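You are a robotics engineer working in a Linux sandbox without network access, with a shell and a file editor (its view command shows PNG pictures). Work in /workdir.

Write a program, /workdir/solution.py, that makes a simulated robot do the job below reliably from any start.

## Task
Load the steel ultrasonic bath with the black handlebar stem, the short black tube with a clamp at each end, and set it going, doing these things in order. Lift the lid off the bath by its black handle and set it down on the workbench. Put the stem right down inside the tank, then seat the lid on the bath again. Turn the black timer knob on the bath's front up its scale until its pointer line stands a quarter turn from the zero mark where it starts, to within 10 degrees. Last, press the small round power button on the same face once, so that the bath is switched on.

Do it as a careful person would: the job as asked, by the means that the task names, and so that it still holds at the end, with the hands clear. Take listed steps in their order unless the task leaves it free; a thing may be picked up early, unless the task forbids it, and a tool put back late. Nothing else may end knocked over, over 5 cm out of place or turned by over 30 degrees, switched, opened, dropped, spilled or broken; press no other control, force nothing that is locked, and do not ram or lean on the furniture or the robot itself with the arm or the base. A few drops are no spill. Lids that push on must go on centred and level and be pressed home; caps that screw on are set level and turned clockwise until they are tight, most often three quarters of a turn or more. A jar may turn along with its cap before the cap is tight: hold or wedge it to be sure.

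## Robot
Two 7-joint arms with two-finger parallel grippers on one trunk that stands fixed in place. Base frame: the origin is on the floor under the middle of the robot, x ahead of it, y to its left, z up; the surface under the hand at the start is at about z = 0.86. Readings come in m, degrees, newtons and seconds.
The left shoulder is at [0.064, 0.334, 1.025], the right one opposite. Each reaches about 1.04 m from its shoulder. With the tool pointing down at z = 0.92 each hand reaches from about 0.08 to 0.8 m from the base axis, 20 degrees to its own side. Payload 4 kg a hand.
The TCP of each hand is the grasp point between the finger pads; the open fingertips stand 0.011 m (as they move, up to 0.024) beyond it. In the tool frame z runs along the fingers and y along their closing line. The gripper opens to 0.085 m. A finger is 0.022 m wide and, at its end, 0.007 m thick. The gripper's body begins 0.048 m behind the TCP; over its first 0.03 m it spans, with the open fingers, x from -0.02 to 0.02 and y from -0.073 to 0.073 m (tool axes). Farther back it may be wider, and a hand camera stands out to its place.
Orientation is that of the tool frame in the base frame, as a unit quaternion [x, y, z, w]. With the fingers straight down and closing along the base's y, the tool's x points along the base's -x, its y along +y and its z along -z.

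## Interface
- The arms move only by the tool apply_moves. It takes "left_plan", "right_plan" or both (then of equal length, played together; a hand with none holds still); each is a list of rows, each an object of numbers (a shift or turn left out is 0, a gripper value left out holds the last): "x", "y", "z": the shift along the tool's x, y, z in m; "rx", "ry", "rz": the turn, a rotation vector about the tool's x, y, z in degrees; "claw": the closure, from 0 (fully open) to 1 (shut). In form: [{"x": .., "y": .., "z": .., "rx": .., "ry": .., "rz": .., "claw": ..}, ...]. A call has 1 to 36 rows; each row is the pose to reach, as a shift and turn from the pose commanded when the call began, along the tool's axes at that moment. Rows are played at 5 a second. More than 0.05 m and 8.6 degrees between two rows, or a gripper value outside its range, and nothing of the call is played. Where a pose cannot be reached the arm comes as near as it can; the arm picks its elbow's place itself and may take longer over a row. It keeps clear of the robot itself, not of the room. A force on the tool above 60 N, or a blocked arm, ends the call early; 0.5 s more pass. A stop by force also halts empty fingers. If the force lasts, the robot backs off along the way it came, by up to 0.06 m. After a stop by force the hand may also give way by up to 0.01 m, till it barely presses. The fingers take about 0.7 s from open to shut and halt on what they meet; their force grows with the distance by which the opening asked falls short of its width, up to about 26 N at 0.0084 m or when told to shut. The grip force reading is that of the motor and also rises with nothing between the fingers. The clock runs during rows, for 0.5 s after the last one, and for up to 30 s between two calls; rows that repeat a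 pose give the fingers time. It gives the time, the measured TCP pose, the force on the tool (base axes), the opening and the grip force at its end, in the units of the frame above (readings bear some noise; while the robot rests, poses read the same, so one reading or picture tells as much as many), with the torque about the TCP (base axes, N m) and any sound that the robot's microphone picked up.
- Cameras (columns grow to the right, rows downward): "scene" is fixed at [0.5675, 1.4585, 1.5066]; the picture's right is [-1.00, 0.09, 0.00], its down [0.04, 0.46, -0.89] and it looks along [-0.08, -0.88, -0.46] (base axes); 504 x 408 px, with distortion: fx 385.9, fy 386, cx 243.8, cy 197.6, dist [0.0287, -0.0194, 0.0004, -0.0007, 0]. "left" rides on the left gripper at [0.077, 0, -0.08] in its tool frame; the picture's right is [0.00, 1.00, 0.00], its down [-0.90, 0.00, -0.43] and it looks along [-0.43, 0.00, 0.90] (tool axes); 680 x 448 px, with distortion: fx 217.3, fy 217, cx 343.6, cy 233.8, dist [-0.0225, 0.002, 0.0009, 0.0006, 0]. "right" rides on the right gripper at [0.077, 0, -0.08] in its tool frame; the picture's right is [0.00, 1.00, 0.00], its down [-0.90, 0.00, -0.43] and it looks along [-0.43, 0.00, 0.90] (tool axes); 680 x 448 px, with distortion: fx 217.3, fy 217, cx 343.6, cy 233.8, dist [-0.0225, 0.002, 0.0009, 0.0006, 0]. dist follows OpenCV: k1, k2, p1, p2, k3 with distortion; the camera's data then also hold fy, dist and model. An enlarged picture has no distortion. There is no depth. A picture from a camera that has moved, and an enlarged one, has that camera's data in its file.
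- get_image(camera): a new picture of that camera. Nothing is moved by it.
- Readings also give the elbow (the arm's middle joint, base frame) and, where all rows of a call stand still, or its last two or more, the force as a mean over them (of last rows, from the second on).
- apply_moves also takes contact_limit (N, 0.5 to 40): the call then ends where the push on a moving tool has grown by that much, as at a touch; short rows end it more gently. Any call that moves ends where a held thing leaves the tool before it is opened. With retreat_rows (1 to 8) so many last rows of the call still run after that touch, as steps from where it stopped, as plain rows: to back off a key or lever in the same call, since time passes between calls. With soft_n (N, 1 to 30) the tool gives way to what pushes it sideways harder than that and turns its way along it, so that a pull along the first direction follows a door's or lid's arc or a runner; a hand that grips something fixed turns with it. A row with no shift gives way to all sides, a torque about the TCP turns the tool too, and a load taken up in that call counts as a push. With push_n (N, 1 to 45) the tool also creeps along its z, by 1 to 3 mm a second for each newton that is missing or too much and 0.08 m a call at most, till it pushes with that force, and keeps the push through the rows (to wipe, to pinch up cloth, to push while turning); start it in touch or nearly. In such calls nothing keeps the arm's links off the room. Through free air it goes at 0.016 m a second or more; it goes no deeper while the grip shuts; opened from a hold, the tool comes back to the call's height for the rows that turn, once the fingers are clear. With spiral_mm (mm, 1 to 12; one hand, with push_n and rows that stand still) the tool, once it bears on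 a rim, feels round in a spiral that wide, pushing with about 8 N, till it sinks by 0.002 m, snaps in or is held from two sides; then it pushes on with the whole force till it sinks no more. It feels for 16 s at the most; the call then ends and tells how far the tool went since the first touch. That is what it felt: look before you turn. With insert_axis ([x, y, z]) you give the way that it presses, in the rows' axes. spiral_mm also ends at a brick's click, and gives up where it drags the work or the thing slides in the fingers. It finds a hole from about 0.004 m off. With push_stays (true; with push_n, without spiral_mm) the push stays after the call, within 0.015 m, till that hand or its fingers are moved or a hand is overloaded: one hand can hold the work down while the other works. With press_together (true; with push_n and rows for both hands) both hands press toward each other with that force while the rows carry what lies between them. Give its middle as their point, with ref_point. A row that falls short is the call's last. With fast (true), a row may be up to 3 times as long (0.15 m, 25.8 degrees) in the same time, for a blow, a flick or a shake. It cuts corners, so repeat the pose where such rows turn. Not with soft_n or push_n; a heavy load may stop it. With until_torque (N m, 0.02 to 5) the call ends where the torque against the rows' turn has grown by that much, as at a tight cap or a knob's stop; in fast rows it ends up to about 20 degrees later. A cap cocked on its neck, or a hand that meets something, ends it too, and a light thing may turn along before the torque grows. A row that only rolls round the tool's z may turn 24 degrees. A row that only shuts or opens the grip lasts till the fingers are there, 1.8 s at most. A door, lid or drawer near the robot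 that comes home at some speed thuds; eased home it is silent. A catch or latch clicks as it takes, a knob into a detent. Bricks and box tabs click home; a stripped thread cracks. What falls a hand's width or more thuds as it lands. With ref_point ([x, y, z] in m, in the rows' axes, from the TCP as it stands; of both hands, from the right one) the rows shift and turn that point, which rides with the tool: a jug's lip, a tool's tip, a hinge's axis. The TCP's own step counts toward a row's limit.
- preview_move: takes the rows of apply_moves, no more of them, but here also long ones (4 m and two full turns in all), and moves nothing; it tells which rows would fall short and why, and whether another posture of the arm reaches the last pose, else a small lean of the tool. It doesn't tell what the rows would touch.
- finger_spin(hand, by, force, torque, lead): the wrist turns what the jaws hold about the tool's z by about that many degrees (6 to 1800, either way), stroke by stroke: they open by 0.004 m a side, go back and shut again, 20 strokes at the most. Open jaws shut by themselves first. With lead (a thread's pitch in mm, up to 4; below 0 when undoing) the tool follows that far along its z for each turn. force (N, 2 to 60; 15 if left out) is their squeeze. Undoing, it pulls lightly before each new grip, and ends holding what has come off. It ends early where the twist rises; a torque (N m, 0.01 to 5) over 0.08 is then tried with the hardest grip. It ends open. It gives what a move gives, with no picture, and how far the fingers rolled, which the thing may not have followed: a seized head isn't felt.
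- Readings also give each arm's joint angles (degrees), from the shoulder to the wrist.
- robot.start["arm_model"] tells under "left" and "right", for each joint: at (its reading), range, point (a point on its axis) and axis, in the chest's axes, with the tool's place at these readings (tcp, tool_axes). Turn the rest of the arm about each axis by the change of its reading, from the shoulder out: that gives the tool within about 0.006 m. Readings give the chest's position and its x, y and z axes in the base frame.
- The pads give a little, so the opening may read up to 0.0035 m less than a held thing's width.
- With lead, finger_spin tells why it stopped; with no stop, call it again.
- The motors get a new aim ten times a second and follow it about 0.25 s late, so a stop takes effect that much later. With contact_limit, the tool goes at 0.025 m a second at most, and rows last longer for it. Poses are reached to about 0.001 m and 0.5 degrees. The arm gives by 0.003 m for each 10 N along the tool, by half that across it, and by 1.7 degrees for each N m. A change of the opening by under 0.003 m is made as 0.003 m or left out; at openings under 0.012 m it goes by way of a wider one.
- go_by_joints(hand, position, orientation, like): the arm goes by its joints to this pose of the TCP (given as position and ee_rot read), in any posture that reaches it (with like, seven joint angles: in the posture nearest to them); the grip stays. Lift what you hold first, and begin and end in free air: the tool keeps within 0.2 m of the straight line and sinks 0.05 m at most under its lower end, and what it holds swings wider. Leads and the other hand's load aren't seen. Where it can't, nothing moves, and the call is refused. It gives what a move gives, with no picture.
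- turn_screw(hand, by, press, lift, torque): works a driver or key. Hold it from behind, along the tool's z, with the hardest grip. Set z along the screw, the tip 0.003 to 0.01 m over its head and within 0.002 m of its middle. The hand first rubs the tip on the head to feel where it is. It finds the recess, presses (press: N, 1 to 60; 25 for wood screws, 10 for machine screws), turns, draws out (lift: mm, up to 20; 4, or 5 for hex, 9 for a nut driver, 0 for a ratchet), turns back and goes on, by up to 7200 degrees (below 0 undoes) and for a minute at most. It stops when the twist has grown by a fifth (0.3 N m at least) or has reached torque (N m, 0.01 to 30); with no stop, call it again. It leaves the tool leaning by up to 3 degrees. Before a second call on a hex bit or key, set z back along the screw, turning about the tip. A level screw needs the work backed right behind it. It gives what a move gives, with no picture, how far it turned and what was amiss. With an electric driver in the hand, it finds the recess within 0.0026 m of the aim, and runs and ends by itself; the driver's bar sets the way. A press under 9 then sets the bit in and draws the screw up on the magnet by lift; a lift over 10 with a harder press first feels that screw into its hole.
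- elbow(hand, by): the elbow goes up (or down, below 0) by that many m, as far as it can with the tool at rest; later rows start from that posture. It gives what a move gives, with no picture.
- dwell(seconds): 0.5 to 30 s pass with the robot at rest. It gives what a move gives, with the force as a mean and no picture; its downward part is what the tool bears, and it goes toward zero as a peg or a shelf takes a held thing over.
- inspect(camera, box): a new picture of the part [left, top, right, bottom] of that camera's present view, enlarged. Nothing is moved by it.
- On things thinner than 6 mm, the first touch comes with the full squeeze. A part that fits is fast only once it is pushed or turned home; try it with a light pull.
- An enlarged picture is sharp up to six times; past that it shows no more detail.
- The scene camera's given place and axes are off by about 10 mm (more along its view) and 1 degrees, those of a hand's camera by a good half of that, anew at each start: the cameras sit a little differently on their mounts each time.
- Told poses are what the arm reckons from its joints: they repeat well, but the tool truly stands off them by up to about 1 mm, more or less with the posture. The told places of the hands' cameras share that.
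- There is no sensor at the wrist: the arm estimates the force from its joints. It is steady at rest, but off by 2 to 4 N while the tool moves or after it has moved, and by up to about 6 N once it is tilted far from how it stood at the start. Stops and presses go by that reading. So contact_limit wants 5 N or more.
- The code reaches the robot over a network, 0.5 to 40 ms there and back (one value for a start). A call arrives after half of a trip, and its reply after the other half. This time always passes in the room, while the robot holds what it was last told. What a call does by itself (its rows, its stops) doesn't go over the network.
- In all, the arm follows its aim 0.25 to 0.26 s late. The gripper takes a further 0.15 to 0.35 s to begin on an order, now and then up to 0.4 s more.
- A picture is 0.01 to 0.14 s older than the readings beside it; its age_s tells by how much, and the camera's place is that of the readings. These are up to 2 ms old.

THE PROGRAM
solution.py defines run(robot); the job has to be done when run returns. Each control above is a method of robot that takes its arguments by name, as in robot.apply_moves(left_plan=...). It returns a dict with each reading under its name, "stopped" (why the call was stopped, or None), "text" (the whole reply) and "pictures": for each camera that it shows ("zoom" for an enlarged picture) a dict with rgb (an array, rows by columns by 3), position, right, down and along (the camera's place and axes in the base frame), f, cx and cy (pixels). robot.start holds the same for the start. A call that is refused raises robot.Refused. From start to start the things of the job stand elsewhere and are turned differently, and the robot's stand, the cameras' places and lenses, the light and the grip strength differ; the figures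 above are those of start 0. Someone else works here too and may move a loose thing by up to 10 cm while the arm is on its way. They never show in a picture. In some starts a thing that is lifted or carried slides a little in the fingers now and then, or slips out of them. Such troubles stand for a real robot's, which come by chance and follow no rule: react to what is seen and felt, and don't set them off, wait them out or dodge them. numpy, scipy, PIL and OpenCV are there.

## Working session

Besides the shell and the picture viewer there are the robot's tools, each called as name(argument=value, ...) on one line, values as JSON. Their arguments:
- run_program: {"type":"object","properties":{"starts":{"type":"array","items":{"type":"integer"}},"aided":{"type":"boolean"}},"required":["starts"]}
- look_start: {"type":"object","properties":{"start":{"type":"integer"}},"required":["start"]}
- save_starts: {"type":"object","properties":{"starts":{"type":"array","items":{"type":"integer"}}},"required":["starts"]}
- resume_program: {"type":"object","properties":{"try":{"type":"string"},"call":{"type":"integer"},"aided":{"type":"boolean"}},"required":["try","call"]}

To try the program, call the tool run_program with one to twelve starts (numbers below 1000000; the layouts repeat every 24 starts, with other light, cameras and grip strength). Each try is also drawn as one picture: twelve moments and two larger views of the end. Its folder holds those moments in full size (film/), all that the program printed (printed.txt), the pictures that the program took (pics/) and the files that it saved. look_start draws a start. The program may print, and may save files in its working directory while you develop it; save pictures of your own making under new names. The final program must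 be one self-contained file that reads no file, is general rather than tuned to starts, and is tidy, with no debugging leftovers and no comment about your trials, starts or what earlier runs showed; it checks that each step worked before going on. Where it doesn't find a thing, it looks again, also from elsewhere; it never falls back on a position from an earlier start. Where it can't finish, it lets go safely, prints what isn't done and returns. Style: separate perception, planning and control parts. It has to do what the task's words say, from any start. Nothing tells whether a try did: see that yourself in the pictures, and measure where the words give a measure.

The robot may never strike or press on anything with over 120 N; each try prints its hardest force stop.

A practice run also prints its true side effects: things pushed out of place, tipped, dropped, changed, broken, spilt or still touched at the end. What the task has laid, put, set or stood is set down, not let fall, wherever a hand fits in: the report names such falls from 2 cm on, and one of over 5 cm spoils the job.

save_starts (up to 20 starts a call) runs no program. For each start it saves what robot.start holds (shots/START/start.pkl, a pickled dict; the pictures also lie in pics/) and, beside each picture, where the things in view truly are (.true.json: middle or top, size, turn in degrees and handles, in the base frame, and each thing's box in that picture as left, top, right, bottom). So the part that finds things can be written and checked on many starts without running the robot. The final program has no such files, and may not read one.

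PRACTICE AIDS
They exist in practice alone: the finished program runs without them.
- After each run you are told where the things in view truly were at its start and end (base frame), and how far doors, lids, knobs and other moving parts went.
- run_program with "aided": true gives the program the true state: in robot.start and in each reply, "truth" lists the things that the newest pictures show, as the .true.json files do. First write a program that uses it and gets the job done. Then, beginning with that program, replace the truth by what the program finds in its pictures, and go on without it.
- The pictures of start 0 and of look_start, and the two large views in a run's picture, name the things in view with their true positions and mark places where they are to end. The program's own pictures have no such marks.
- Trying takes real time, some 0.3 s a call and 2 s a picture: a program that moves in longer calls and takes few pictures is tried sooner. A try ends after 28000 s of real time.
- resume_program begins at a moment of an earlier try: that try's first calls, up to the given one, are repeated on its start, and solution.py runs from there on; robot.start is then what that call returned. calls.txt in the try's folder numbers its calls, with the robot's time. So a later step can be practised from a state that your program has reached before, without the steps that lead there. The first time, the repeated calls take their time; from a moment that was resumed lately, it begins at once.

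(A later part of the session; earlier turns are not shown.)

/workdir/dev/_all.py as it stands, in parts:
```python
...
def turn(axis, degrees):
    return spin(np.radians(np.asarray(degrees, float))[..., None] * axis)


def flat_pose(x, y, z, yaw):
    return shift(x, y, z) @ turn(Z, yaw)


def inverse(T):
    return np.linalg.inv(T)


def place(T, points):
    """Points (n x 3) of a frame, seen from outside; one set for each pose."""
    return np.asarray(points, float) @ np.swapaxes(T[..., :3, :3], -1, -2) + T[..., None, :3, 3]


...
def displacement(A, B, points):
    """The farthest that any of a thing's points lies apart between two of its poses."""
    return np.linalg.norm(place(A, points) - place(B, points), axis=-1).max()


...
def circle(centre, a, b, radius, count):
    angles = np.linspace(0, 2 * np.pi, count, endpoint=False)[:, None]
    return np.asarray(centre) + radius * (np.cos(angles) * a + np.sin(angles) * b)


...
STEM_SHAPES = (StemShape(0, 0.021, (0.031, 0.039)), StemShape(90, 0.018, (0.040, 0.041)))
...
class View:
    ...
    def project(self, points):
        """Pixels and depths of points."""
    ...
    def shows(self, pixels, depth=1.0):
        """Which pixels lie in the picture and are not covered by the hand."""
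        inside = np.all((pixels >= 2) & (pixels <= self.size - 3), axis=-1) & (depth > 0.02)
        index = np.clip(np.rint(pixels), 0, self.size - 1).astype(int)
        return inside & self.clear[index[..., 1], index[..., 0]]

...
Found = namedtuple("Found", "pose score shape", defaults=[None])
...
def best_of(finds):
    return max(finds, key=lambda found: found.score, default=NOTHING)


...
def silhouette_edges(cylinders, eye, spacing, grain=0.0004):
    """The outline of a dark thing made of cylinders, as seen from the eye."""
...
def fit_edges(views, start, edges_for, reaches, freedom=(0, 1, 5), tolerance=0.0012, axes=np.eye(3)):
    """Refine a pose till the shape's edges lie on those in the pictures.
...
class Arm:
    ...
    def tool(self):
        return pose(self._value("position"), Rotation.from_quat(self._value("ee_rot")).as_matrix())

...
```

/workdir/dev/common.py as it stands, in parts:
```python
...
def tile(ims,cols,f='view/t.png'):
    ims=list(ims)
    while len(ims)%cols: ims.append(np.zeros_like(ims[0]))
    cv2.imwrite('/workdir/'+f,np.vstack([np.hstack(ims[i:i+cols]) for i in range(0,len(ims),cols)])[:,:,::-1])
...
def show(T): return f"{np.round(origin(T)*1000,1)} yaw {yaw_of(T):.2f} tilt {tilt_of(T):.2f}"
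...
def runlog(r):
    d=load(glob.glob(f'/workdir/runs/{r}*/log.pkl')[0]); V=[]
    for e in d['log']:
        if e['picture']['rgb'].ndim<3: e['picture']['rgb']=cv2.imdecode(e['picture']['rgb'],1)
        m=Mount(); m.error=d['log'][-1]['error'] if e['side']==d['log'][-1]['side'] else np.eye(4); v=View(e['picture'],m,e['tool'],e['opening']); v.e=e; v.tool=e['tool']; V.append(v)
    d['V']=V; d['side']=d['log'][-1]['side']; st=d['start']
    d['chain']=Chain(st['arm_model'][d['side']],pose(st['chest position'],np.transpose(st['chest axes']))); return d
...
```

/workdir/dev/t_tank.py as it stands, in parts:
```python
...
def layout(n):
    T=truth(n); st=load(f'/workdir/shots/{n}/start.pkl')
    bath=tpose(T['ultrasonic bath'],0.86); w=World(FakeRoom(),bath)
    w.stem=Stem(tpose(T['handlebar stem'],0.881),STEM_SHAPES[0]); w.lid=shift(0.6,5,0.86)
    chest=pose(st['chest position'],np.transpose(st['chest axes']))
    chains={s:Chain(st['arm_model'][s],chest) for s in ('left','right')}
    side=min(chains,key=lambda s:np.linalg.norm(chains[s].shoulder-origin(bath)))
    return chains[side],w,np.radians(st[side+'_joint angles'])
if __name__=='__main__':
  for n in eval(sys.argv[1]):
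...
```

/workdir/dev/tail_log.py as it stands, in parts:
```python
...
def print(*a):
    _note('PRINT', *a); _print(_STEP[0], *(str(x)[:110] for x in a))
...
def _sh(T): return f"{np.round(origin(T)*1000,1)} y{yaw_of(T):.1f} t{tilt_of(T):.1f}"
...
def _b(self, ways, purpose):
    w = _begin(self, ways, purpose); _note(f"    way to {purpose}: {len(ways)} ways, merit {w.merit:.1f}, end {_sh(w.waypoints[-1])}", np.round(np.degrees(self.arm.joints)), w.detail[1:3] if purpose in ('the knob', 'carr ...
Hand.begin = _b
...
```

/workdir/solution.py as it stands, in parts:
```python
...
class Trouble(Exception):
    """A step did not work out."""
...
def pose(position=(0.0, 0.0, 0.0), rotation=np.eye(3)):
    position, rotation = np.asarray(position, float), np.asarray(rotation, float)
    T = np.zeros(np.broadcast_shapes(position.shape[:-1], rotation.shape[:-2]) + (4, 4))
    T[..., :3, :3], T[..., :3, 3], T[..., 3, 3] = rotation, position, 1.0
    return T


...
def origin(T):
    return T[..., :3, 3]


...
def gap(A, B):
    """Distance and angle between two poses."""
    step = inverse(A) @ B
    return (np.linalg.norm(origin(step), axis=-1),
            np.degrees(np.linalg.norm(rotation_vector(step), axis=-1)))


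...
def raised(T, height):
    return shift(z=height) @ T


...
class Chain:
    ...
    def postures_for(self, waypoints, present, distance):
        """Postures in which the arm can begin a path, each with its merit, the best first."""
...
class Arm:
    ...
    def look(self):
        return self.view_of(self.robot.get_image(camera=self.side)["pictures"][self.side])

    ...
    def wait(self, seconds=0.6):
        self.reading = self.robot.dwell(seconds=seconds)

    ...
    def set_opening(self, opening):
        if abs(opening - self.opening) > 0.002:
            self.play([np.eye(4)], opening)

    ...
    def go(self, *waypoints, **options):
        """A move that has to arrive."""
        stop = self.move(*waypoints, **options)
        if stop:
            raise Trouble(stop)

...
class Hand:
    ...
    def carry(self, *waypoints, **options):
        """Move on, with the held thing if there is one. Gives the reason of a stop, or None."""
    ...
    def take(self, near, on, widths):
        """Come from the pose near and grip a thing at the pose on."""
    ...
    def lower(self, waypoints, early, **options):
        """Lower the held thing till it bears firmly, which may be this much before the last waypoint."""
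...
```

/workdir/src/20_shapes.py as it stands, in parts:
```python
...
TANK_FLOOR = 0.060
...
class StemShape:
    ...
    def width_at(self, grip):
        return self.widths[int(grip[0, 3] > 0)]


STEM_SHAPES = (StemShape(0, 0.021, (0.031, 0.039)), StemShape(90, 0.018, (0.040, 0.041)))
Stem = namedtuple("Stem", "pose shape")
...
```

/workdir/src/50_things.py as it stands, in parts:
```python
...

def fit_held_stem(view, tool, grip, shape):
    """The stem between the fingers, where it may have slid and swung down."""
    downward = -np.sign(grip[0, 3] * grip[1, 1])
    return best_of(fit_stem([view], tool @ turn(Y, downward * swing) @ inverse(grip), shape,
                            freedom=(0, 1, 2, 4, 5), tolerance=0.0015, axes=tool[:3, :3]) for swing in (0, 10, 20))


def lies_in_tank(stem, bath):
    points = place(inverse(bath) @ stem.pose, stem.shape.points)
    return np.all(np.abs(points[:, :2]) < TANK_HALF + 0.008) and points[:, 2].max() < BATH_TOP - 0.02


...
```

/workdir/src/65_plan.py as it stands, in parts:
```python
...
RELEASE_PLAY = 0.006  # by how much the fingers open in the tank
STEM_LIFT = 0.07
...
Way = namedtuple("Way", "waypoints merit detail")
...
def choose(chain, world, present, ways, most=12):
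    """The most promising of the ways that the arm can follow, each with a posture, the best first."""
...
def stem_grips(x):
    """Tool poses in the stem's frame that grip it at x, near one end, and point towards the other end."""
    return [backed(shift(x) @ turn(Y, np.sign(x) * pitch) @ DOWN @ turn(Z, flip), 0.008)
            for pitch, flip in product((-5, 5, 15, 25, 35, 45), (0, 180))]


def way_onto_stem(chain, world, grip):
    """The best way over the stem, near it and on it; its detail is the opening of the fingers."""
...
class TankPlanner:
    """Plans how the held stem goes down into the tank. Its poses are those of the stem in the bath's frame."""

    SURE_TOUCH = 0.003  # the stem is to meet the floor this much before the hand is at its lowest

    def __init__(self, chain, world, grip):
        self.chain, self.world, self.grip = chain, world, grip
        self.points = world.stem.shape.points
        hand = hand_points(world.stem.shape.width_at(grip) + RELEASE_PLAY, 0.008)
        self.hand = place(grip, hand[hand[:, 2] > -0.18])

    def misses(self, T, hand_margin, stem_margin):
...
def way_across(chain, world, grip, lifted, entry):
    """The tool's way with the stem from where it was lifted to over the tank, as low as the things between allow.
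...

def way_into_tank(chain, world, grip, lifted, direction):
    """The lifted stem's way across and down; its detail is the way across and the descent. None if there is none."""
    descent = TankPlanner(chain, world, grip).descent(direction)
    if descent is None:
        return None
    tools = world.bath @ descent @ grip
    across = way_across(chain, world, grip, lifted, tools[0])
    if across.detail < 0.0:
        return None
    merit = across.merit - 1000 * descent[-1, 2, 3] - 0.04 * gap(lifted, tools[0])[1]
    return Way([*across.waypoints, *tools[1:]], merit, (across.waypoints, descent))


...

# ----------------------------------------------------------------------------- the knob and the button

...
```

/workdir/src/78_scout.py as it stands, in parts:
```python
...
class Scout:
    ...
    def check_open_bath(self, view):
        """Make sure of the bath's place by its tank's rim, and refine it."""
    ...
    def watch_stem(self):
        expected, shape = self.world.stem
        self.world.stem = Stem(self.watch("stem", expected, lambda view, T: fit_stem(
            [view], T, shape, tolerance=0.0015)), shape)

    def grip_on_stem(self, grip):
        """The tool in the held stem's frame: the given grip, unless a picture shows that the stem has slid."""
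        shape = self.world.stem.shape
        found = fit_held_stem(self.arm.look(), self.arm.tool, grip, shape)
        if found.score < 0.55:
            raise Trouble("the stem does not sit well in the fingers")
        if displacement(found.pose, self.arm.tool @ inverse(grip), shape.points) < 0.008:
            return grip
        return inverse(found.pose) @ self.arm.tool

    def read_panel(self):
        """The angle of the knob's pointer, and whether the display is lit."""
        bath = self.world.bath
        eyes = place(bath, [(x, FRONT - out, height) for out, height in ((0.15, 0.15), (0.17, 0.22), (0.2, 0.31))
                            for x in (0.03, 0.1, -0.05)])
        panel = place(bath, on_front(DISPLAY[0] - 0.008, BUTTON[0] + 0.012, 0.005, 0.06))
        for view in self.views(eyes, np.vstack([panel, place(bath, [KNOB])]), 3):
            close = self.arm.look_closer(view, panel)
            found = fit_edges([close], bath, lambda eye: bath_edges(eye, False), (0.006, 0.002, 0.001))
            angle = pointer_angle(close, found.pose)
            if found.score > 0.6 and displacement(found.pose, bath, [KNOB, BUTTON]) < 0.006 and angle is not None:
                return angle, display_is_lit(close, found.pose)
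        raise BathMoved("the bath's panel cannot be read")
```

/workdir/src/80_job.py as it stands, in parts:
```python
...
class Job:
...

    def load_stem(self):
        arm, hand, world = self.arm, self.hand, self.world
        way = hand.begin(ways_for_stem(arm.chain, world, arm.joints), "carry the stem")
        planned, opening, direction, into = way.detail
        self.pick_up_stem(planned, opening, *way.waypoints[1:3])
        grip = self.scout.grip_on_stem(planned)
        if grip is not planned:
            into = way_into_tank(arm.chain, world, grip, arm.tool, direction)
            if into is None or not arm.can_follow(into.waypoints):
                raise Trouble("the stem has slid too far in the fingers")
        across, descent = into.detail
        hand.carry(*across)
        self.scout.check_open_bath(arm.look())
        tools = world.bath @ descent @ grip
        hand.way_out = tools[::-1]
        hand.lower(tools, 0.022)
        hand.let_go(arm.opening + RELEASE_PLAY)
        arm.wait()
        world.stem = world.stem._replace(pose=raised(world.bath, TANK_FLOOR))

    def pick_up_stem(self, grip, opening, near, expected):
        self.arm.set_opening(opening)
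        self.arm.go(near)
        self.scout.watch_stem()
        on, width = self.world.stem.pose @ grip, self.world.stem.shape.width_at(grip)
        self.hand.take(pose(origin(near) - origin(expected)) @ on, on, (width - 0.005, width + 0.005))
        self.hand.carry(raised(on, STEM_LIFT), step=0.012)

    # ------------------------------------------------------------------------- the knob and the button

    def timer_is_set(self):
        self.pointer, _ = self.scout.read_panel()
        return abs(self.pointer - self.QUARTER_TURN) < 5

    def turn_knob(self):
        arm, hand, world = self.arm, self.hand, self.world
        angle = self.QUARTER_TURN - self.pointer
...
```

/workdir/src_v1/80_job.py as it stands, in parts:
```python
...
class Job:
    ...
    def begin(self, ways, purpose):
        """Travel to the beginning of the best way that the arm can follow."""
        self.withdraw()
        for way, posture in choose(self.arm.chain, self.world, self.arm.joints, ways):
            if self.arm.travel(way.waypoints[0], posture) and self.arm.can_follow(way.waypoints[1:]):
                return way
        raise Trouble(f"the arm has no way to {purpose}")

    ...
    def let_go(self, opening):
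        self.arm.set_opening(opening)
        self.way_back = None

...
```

```bash
cd /workdir && for r in 019_start24 019_start25 019_start3; do echo == $r; grep "lowered\|held\|carry the stem\|real\|refused\|preview\|pointer\|heard" runs/$r/notes.txt | cut -c1-200; done; echo; sed -n '/STEP load_stem/,/STEP lid_is_seated/p' runs/019_start9/notes.txt | grep -v "search_stem 0.00" | cut -c1-200
```

```text
== 019_start24
    lowered: above the planned end by 0.3 [-2.1 -0.5  3.6] [-0.1  -0.03  0.05]
    way to carry the stem: 20 ways, merit -53.6, end [ 761.9 -255.3 1002.1] y-116.4 t161.4 [ 55.  -4.  -9.  85.  15.  97. -86.] (0.056, 0)
    fit_held_stem 0.90 [ 305.8 -131.1  950. ] y-25.1 t4.3 0.031 moved [-0.2 -0.7 -1.1] y-0.4 t4.6
    lowered: above the planned end by -4.8 [-0.8 -0.2  3.1] [-0.02 -0.08  0.23]
    lowered: above the planned end by 0.4 [ 1.  -2.2  3.9] [0.43 0.18 0.08]
    pointer_angle 0.25479806025205676
    heard (call 132) click
    pointer_angle 93.71225113047393
    pointer_angle 91.4998976540183
    heard (call 151) click
    pointer_angle 92.05358725784828
real 494 cpu 77
== 019_start25
    lowered: above the planned end by -0.2 [1.1 0.1 3.1] [0.24 0.11 0.35]
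    way to carry the stem: 14 ways, merit -60.9, end [ 865.5 -304.6 1016.3] y116.9 t147.0 [ 30.   1.  -7.  81.   3.  83. -12.] (0.056, 180)
    fit_held_stem 0.95 [440.8 -78.4 952.5] y25.9 t2.8 0.031 moved [-1.   0.4  0.6] y0.2 t2.7
    lowered: above the planned end by 3.2 [0.9 0.2 3.5] [ 0.36  0.   -0.09]
    lowered: above the planned end by -0.4 [ 2.6 -0.2  2.9] [0.09 0.2  0.04]
    pointer_angle -0.14354452363403425
    heard (call 145) click
    pointer_angle 91.79572652303412
    pointer_angle 91.56586591044541
    heard (call 167) click
    pointer_angle 91.53103717757443
real 498 cpu 72
== 019_start3
    lowered: above the planned end by 0.4 [0.  1.7 4.2] [-0.14 -0.04 -0.34]
    way to carry the stem: 14 ways, merit -69.2, end [ 768.6  -86.  1004.8] y-97.0 t149.0 [  45.   23.    6.   52.    1.  109. -134.] (0.056, 0)
    fit_held_stem 1.00 [399.8 -92.9 953.3] y-96.0 t4.1 0.031 moved [ 1.3 -0.5  1.7] y-0.3 t3.6
    lowered: above the planned end by -1.2 [0.9 2.2 5.4] [-0.26  0.01 -0.03]
    lowered: above the planned end by 0.4 [0.5 0.4 4.3] [ 0.08 -0.01  0.01]
    pointer_angle -0.2173410863221079
    heard (call 151) click
    pointer_angle 91.75701736655631
    pointer_angle 91.51459231851294
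    heard (call 170) click
    pointer_angle 91.68252896607959
real 531 cpu 84

STEP load_stem 117.7 calls 56
    way to carry the stem: 13 ways, merit -70.8, end [ 849.5 -339.8 1010.3] y57.1 t144.4 [ 20.  17.  -2.  61.   1. 108.   2.] (0.056, 0)
  picture 15 t=146.0 by watch
    fit_stem 0.85 [ 392.6 -202.8  881. ] y-154.7 t0.0 0.031 moved [-0.1  0.4  0. ] y0.6 t0.0
  picture 16 t=147.5 by watch
    fit_stem 0.82 [ 392.9 -202.8  881. ] y-154.8 t0.0 0.031 moved [-0.2  0.1  0. ] y-0.1 t0.0
    felt: left [0. 0. 0.] [0.6 1.4 2. ]
    pinch 0.0307 [0.1 1.  2.1]
  picture 17 t=154.0 by grip_on_stem
    fit_held_stem 1.00 [ 400.4 -200.9  970.7] y-152.1 t9.6 0.031 moved [-7.3  1.3 19.4] y2.4 t9.9
PRINT Trouble: the stem has slid too far in the fingers.
    stop (call 71) stopped in row 20 (right hand): the force on the tool changed by as much as was asked; the commanded pose now lies on the row's line, as far along as 
    felt: left [ 0.2  0.5 -8.3] [-0.5 -0.7  3.9]
    lowered: above the planned end by 0.2 [-1.4 -0.8 10.4] [-0.02 -0.08  0.02]
STEP stem_is_in 167.5 calls 75
    way to look: 228 ways, merit -10.6, end [ 324.6 -229.1 1126.6] y20.9 t165.0 [ 20. -15.  -0.  94.  -0.  85.   1.] 
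  picture 18 t=172.7 by views
    search_stem 0.76 [ 394.3 -201.   881. ] y-154.7 t0.0 0.031 
  -> False
STEP load_stem 172.7 calls 80
    way to carry the stem: 13 ways, merit -69.9, end [ 849.5 -339.8 1010.3] y57.1 t144.4 [ 21.  17.  -1.  60.   1. 108.   4.] (0.056, 0)
  picture 19 t=192.9 by watch
    fit_stem 0.83 [ 393.9 -200.6  881. ] y-154.2 t0.0 0.031 moved [ 0.2 -0.5  0. ] y0.5 t0.0
  picture 20 t=194.4 by watch
    fit_stem 0.83 [ 394.  -200.6  881. ] y-154.3 t0.0 0.031 moved [-0.1  0.   0. ] y-0.1 t0.0
    felt: left [-0.   0.2 -0.3] [ 3.6 -1.6  2.1]
    pinch 0.0307 [ 2.2 -1.7  3.6]
  picture 21 t=201.9 by grip_on_stem
    fit_held_stem 1.00 [ 400.7 -198.1  966.9] y-152.8 t9.3 0.031 moved [-7.   0.6 16.6] y1.5 t9.3
PRINT Trouble: the stem has slid too far in the fingers.
    stop (call 96) stopped in row 20 (right hand): the force on the tool changed by as much as was asked; the commanded pose now lies on the row's line, as far along as 
    felt: left [-0.4 -0.3 -9.4] [ 0.4 -1.   2.7]
    lowered: above the planned end by 1.2 [-1.1 -0.3 10.5] [ 0.05 -0.22  0.09]
STEP stem_is_in 215.2 calls 100
    way to look: 228 ways, merit -10.6, end [ 325.8 -227.2 1126.6] y21.2 t165.0 [ 20. -14.  -0.  94.  -0.  86.   1.] 
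  picture 22 t=220.3 by views
    search_stem 0.79 [ 395.1 -198.5  881. ] y-153.9 t0.0 0.031 
  -> False
STEP load_stem 220.3 calls 105
    way to carry the stem: 13 ways, merit -68.4, end [ 849.5 -339.8 1010.3] y57.1 t144.4 [ 21.  17.  -1.  59.   0. 108.   4.] (0.056, 0)
  picture 23 t=239.7 by watch
    fit_stem 0.79 [ 395.3 -198.3  881. ] y-153.6 t0.0 0.031 moved [-0.3 -0.   0. ] y0.3 t0.0
  picture 24 t=241.2 by watch
    fit_stem 0.81 [ 395.5 -198.1  881. ] y-153.6 t0.0 0.031 moved [-0.3 -0.2  0. ] y-0.0 t0.0
    felt: left [-0.1  0.5  0.4] [ 0.2  0.  -0.4]
    pinch 0.0307 [-0.6  0.4  3.2]
  picture 25 t=249.4 by grip_on_stem
    fit_held_stem 1.00 [ 402.  -194.9  967.9] y-151.9 t9.7 0.031 moved [-7.   0.8 17.5] y1.5 t9.2
PRINT Trouble: the stem has slid too far in the fingers.
    stop (call 122) stopped in row 10 (right hand): the held thing left the tool; the commanded pose is now the measured one
    felt: left [ -0.6  -0.1 -43.3] [0.7 0.1 5.7]
PRINT Trouble in getting clear: the held thing has slipped out.
STEP stem_is_in 257.9 calls 124
    way to look: 215 ways, merit -7.1, end [ 362.8 -208.3 1126.6] y21.9 t165.0 [18. -9. -3. 90. -0. 84.  1.] 
  picture 26 t=263.4 by views
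    search_stem 0.75 [ 383.5 -173.6  881. ] y-177.2 t0.0 0.031 
  -> False
STEP load_stem 263.4 calls 129
    way to carry the stem: 22 ways, merit -68.6, end [ 859.8 -429.6 1015.5] y116.1 t141.3 [ 34.  -3.   1.  84.   3.  95. -29.] (0.064, 0)
  picture 27 t=290.1 by watch
    fit_stem 0.83 [ 383.2 -173.4  881. ] y-177.3 t0.0 0.031 moved [ 0.3 -0.3  0. ] y-0.2 t0.0
  picture 28 t=291.7 by watch
    fit_stem 0.87 [ 383.4 -173.5  881. ] y-177.3 t0.0 0.031 moved [-0.2  0.1  0. ] y0.0 t0.0
    felt: left [ 0.  -0.2 -0.6] [-0.7 -1.6  0.8]
    pinch 0.0413 [-1.6 -0.9  1.6]
  picture 29 t=297.7 by grip_on_stem
    fit_held_stem 0.95 [ 383.2 -172.   949.5] y-177.5 t0.9 0.031 moved [ 0.2 -0.8 -1.8] y-0.4 t0.9
    stop (call 143) stopped in row 5 (right hand): the held thing left the tool; the commanded pose is now the measured one
    heard (call 143) thud
PRINT Trouble: the held thing has slipped out.
STEP stem_is_in 302.5 calls 145
    way to look: 135 ways, merit -8.7, end [ 262.5 -161.4 1131.1] y-11.8 t165.0 [ 36. -17.  -5.  96.   1.  87. -51.] 
  picture 30 t=307.4 by views
    search_stem 0.75 [ 374.9 -171.4  881. ] y-166.2 t0.0 0.031 
  -> False
STEP load_stem 307.4 calls 150
    way to carry the stem: 13 ways, merit -59.7, end [ 858.3 -417.4 1011.8] y-60.4 t143.0 [ 22.  16.  -3.  61.   0. 107. -12.] (0.056, 180)
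  picture 31 t=330.1 by watch
    fit_stem 0.87 [ 375.8 -171.5  881. ] y-166.1 t0.0 0.031 moved [-0.8  0.4  0. ] y0.1 t0.0
  picture 32 t=331.6 by watch
    fit_stem 0.88 [ 375.7 -171.6  881. ] y-166.1 t0.0 0.031 moved [0.1 0.1 0. ] y-0.0 t0.0
    felt: left [0.2 0.7 1. ] [-0.1  1.6  0.4]
    pinch 0.0307 [0.5 0.5 2.7]
  picture 33 t=338.8 by grip_on_stem
    fit_held_stem 1.00 [ 383.5 -170.1  969.8] y-163.9 t10.1 0.031 moved [-7.2  0.9 18.8] y2.0 t10.0
PRINT Trouble: the stem has slid too far in the fingers.
    stop (call 166) stopped in row 20 (right hand): the force on the tool changed by as much as was asked; the commanded pose now lies on the row's line, as far along as 
    felt: left [-0.1  0.1 -8.6] [0.9 0.6 3.3]
    lowered: above the planned end by 0.4 [-1.3 -0.5 10.8] [-0.11 -0.12  0.09]
STEP stem_is_in 352.0 calls 170
    way to look: 230 ways, merit -7.1, end [ 310.3 -204.6 1126.6] y26.6 t165.0 [ 24. -15.  -2.  94.  -1.  86.   1.] 
  picture 34 t=357.2 by views
    search_stem 0.77 [ 375.9 -170.1  881. ] y-166.0 t0.0 0.031 
  -> False
STEP load_stem 357.2 calls 175
    way to carry the stem: 13 ways, merit -59.7, end [ 858.3 -417.4 1011.8] y-60.4 t143.0 [ 23.  16.  -2.  61.  -1. 108. -11.] (0.056, 180)
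  picture 35 t=378.3 by watch
    fit_stem 0.86 [ 376.  -170.2  881. ] y-166.0 t0.0 0.031 moved [-0.   0.1  0. ] y-0.0 t0.0
  picture 36 t=379.8 by watch
    fit_stem 0.87 [ 376.5 -170.   881. ] y-165.7 t0.0 0.031 moved [-0.5 -0.1  0. ] y0.3 t0.0
    felt: left [-0.4  0.9  0.3] [ 1.7 -0.5  2.2]
    pinch 0.0307 [1.7 0.7 2.1]
  picture 37 t=386.4 by grip_on_stem
    fit_held_stem 1.00 [ 381.6 -167.8  966.4] y-165.1 t5.9 0.031 moved [-5.7 -0.5 14.7] y0.7 t6.1
  picture 38 t=393.1 by load_stem
    fit_edges 0.86 [ 837.7 -397.7  860. ] y-82.4 t0.0  moved [ 0.1 -0.2  0. ] y-0.1 t0.0
    stop (call 193) stopped in row 5 (right hand): the force on the tool changed by as much as was asked; the commanded pose now lies on the row's line, as far along as t
    felt: left [  0.8   0.7 -28.7] [ 2.2  0.8 -0.6]
    lowered: above the planned end by 20.0 [2.6 1.  3.4] [ 0.13  0.11 -0.12]
  -> None
STEP stem_is_in 407.0 calls 196
    way to look: 84 ways, merit -10.2, end [ 715.  -387.2 1146.6] y-5.0 t165.0 [ -5.  39.  -0.  24.   0. 101.  -0.] 
  picture 39 t=418.6 by views
    search_stem 0.55 [ 952.  -518.2  881. ] y126.3 t0.0 0.031 
    search_stem 0.65 [ 853.1 -430.7  941. ] y128.1 t0.0 0.031 
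    search_stem 0.45 [ 878.6 -487.8 1061. ] y134.3 t0.0 0.031 
    fit_edges 0.99 [ 837.6 -398.5  860. ] y-82.7 t0.0  moved [ 0.8 -0.2  0. ] y-0.3 t0.0
  -> True
STEP lid_is_seated 418.6 calls 203
```

View /workdir/runs/019_start9/film.png

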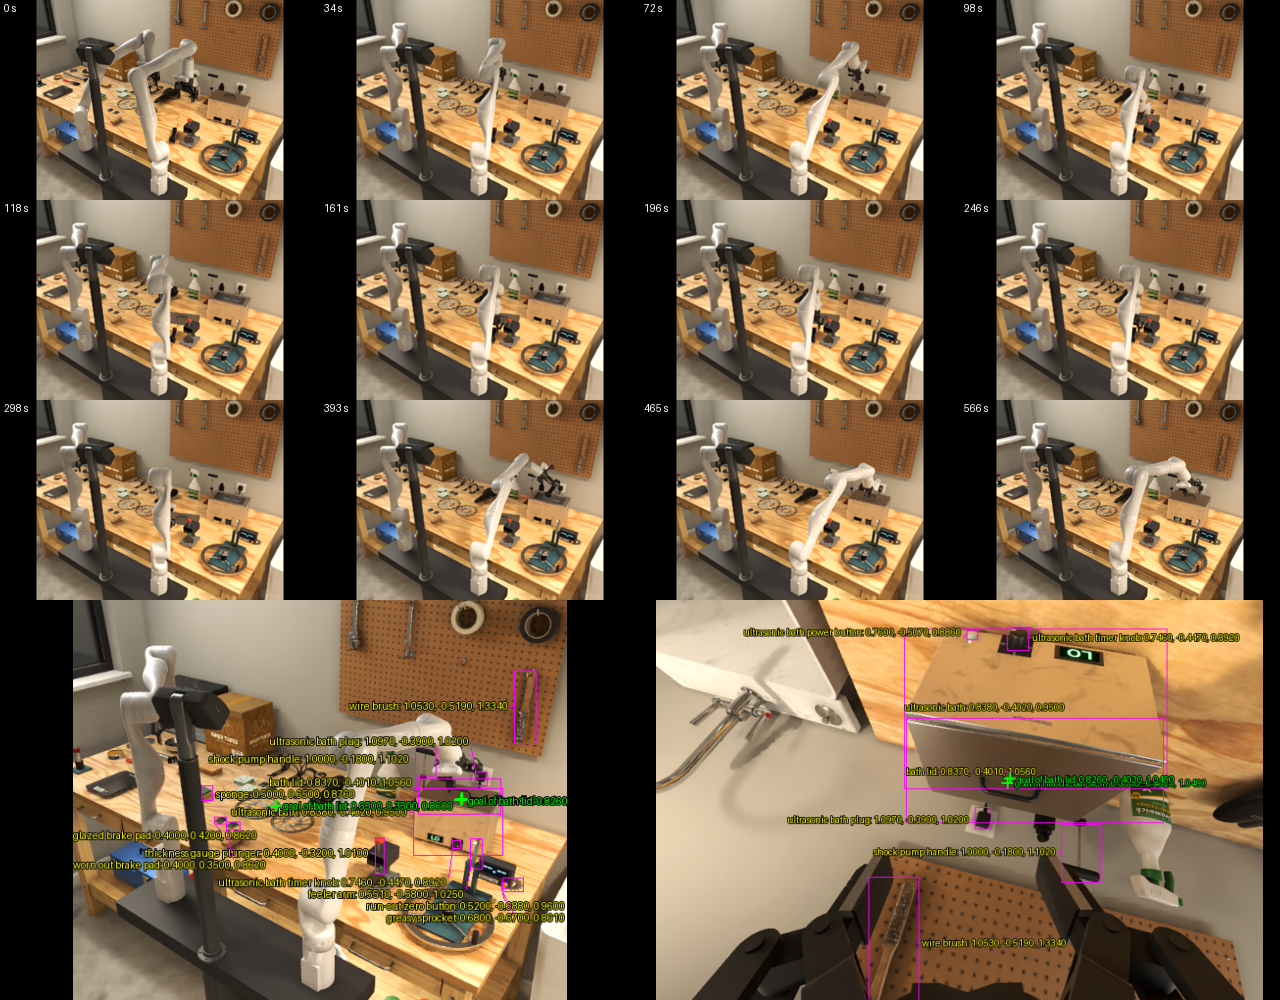

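```bash
cd /workdir/dev && cat > t_held.py <<'E'
from common import *
ims=[]
def held_cases(r):
    d=runlog(r); L=open(glob.glob(f'/workdir/runs/{r}*/notes.txt')[0]).read().split('\n'); out=[]
    for k,l in enumerate(L):
        if 'by grip_on_stem' in l or 'by pick_up_stem' in l:
            i=int(l.split()[1]); j=max(m for m in range(k) if 'fit_stem' in L[m]); t=L[j].replace('[',' ').replace(']',' ').split()
            sh=STEM_SHAPES[float(t[7])>0.035]; T=flat_pose(float(t[2])/1e3,float(t[3])/1e3,float(t[4])/1e3+0.07,float(t[5][1:]))
            out.append((r,i,d['V'][i],T,sh))
    return out
if __name__=='__main__':
  for r,idx in (('019_start9',(17,29,37)),('019_start24',None),('019_start25',None),('019_start3',None)):
    for r,i,v,T,sh in held_cases(r):
        if idx and i not in idx: continue
        im=(255*(v.rgb/255.)**0.6).astype(np.uint8).copy(); e=silhouette_edges(sh.parts,place(inverse(T),[v.eye])[0],0.002)
        uv,dd=v.project(place(T,e.points)); s=v.shows(uv,dd)
        for u,ok in zip(uv,s): cv2.circle(im,tuple(int(round(k)) for k in u),1,(0,255,0) if ok else (255,0,0),-1)
        cv2.putText(im,f'{r} {i}',(5,18),0,0.6,(0,255,0),2); ims.append(im[:,100:600])
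  tile(ims,3)
E
python3 t_held.py
```

```text
(no output)
```

View /workdir/view/t.png

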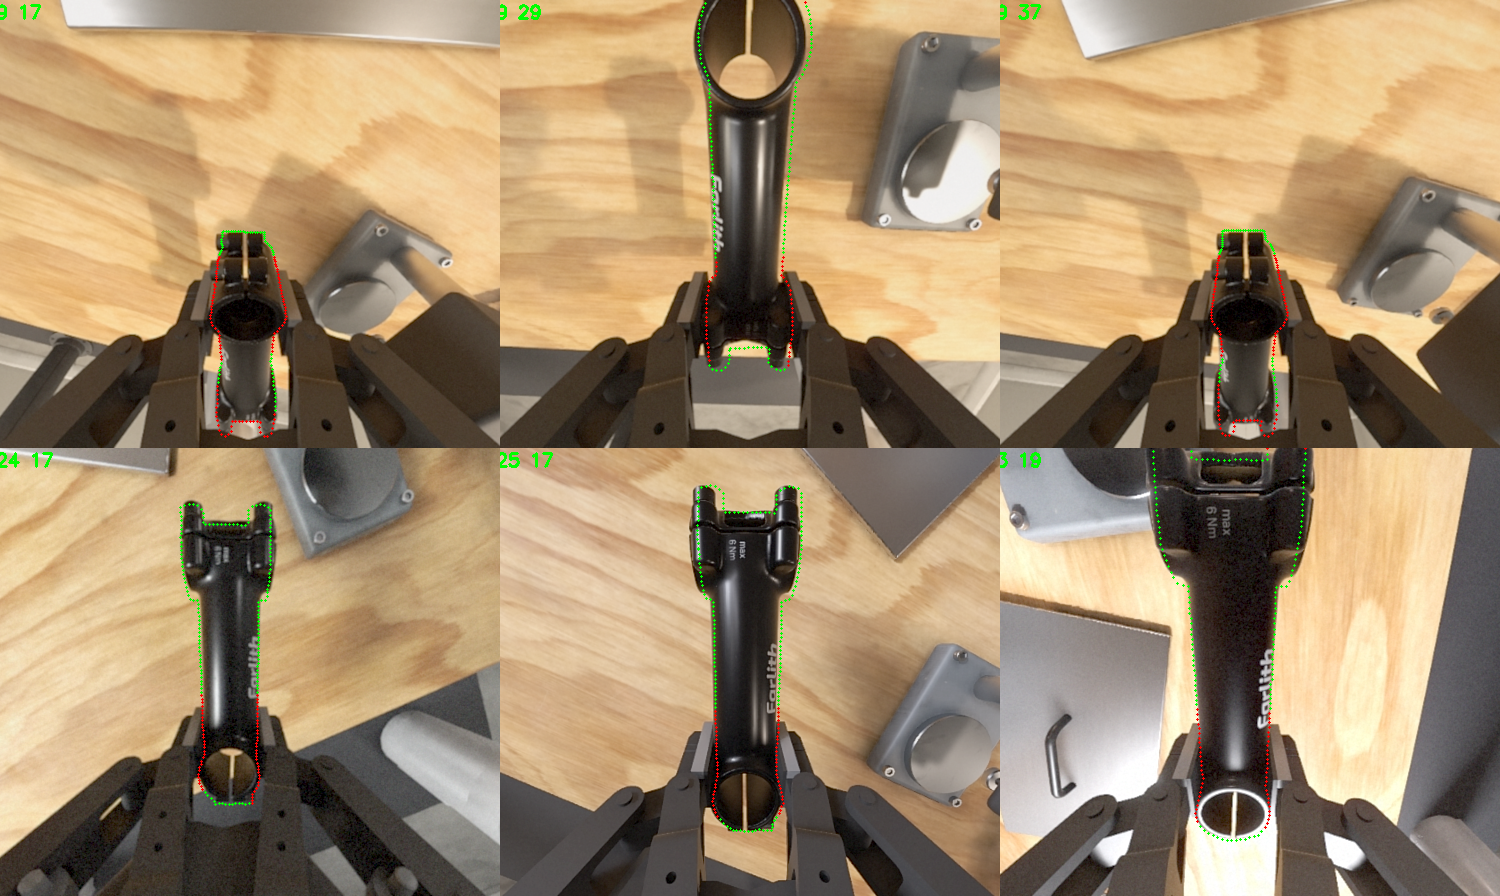

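```bash
cd /workdir && python3 - <<'E'
p='/workdir/src/50_things.py'; s=open(p).read()
a=s.index('def fit_held_stem('); b=s.index('def lies_in_tank(')
s=s[:a]+'''def fit_held_stem(view, tool, grip, shape):
    """The stem between the fingers, where it may have swung down about the pads."""
    parts = [(*place(inverse(grip), ends), radius) for *ends, radius in shape.parts]
    downward = -np.sign(grip[0, 3] * grip[1, 1])
    fits = [fit_edges([view], tool @ turn(Y, downward * swing), lambda eye: silhouette_edges(parts, eye, 0.003),
                      (0.006, 0.004, 0.003), (1, 4), 0.002, tool[:3, :3]) for swing in (0, 8, 16, 24)]
    found = next(found for found in fits if found.score > best_of(fits).score - 0.05)
    return Found(found.pose @ inverse(grip), found.score, shape)


'''+s[b:]
open(p,'w').write(s)
E
cd dev && cat > t_held2.py <<'E'
from t_held import *
for r in sys.argv[1:]:
    for r,i,v,T,sh in held_cases(r):
        g=inverse(T)@v.tool; f=fit_held_stem(v,v.tool,g,sh); m=inverse(T)@f.pose
        print(r,i,round(f.score,2),show(m),'pitch %.1f'%np.degrees(-np.arcsin(m[2,0])),'disp %.1f'%(1000*displacement(T,f.pose,sh.points)))
E
python3 t_held2.py 019_start9 019_start24 019_start25 019_start3 016_start0 016_start1 016_start6
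```

```text
019_start9 17 0.8 [-0.8 -1.3 -3. ] yaw -0.01 tilt 4.49 pitch 4.5 disp 9.0
019_start9 21 0.97 [-0.7 -1.  -2.9] yaw 0.00 tilt 4.37 pitch 4.4 disp 8.6
019_start9 25 1.0 [-0.5 -1.8 -2.4] yaw 0.01 tilt 3.52 pitch 3.5 disp 7.1
019_start9 29 0.91 [ 0.  -1.5 -0.2] yaw -0.00 tilt 0.29 pitch -0.3 disp 1.6
019_start9 33 1.0 [-1.  -2.1 -4.1] yaw 0.02 tilt 6.07 pitch 6.1 disp 12.2
019_start9 37 0.78 [-2.2 -1.9 -6.7] yaw 0.04 tilt 10.27 pitch 10.3 disp 20.3
019_start24 17 0.98 [ 0.2 -1.1  1.3] yaw 0.01 tilt 1.89 pitch -1.9 disp 3.9
019_start25 17 0.96 [0.1 1.5 0.4] yaw 0.00 tilt 0.60 pitch -0.6 disp 1.9
019_start3 19 1.0 [ 0.5 -0.6  2.6] yaw 0.02 tilt 3.78 pitch -3.8 disp 7.5
016_start0 17 0.94 [ 0.  -1.4 -0. ] yaw -0.00 tilt 0.00 pitch -0.0 disp 1.4
016_start0 27 0.95 [-0.  -1.4 -0. ] yaw -0.00 tilt 0.02 pitch 0.0 disp 1.4
016_start0 33 0.94 [ 0.  -1.1  0.1] yaw -0.00 tilt 0.10 pitch -0.1 disp 1.1
016_start0 37 0.93 [-0.  -0.5 -0.1] yaw 0.00 tilt 0.20 pitch 0.2 disp 0.6
016_start0 44 0.93 [ 0.  -0.9  0.1] yaw -0.00 tilt 0.13 pitch -0.1 disp 0.9
016_start1 17 0.96 [-0.   0.7 -0.2] yaw -0.00 tilt 0.25 pitch 0.3 disp 0.9
016_start1 21 0.95 [0.1 0.  0.4] yaw 0.00 tilt 0.58 pitch -0.6 disp 1.2
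016_start1 25 0.94 [-0.  -0.4 -0. ] yaw -0.00 tilt 0.05 pitch 0.0 disp 0.4
016_start1 29 0.94 [-0.2  1.1 -1.2] yaw -0.00 tilt 1.68 pitch 1.7 disp 3.6
016_start1 34 0.91 [ 0.1 -0.1  0.5] yaw 0.00 tilt 0.64 pitch -0.6 disp 1.3
016_start6 18 0.98 [-0.1 -1.3 -0.5] yaw 0.00 tilt 0.67 pitch 0.7 disp 1.9
```

```bash
cd /workdir && python3 - <<'E'
p='/workdir/src/78_scout.py'; s=open(p).read()
a=s.index('    def grip_on_stem('); b=s.index('    def read_panel(')
s=s[:a]+'''    def check_held_stem(self, grip):
        found = fit_held_stem(self.arm.look(), self.arm.tool, grip, self.world.stem.shape)
        if found.score < 0.55 or gap(found.pose @ grip, self.arm.tool)[1] > 15:
            raise Trouble("the stem has slid in the fingers")

'''+s[b:]
open(p,'w').write(s)

p='/workdir/src/80_job.py'; s=open(p).read()
a=s.index('    def load_stem('); b=s.index('    # ------------------------------------------------------------------------- the knob and the button')
s=s[:a]+'''    def load_stem(self):
        arm, hand, world = self.arm, self.hand, self.world
        way = hand.begin(ways_for_stem(arm.chain, world, arm.joints), "carry the stem")
        grip, opening, across, descent = way.detail
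        self.pick_up_stem(grip, opening, *way.waypoints[1:3])
        hand.carry(*across)
        self.scout.check_open_bath(arm.look())
        tools = world.bath @ descent @ grip
        hand.way_out = tools[::-1]
        hand.lower(tools, 0.025)
        hand.let_go(arm.opening + RELEASE_PLAY)
        arm.wait()
        world.stem = world.stem._replace(pose=raised(world.bath, TANK_FLOOR))

    def pick_up_stem(self, grip, opening, near, expected):
        self.arm.set_opening(opening)
        self.arm.go(near)
        self.scout.watch_stem()
        on, width = self.world.stem.pose @ grip, self.world.stem.shape.width_at(grip)
        self.hand.take(pose(origin(near) - origin(expected)) @ on, on, (width - 0.005, width + 0.005))
        self.hand.carry(raised(on, STEM_LIFT), step=0.012)
        self.scout.check_held_stem(grip)

'''+s[b:]
open(p,'w').write(s)

p='/workdir/src/65_plan.py'; s=open(p).read()
a=s.index('def way_into_tank('); b=s.index('# ----------------------------------------------------------------------------- the knob and the button')
s=s[:a]+'''def ways_with_grip(chain, world, present, grip):
    """Ways to take the stem with this grip and to carry it down into the tank, one for each way round."""
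    onto, lifted = way_onto_stem(chain, world, grip), raised(world.stem.pose @ grip, STEM_LIFT)
    if onto is None or not chain.postures_for(onto.waypoints[1:], present, world.distance):
        return []
    ways = []
    for descent in map(TankPlanner(chain, world, grip).descent, (0, 180)):
        if descent is None:
            continue
        tools = world.bath @ descent @ grip
        across = way_across(chain, world, grip, lifted, tools[0])
        merit = onto.merit + across.merit - 1000 * descent[-1, 2, 3] - 0.04 * gap(lifted, tools[0])[1]
        if across.detail > 0.0:
            ways.append(Way([*onto.waypoints, lifted, *across.waypoints, *tools[1:]], merit,
                            (grip, onto.detail, across.waypoints, descent)))
    return ways


def ways_for_stem(chain, world, present):
    """Ways to load the stem, held by its steerer end or, if the arm has few of those, by the other."""
    ways = []
    for x in (-0.038, 0.048):
        ways += [way for grip in stem_grips(x) for way in ways_with_grip(chain, world, present, grip)]
        if len(choose(chain, world, present, ways, 3)) >= 3:
            break
    return ways


'''+s[b:]
s=s.replace("SURE_TOUCH = 0.003","SURE_TOUCH = 0.005")
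open(p,'w').write(s)
p='/workdir/src/20_shapes.py'; s=open(p).read()
s=s.replace("(0.031, 0.039)","(0.031, 0.041)")
open(p,'w').write(s)
p='/workdir/dev/tail_log.py'; s=open(p).read()
s=s.replace("w.detail[1:3] if purpose in ('the knob', 'carry the stem') else ''","w.detail[1:3] if purpose == 'the knob' else ('grip ' + _sh(w.detail[0]) + f' {w.detail[1]:.3f} low ' + _sh(w.detail[3][-1])) if purpose == 'carry the stem' else ''")
open(p,'w').write(s)
E
sed -i "s/'by grip_on_stem' in l/'by grip_on_stem' in l or 'by check_held_stem' in l/" dev/t_held.py
cat src/*.py dev/tail_log.py > solution.py; cd dev; python3 -c "
from t_tank import *
chain,w,q=layout(9); ways=ways_for_stem(chain,w,q); print(len(ways),len(choose(chain,w,q,ways)))"
```

```text
11 4
```

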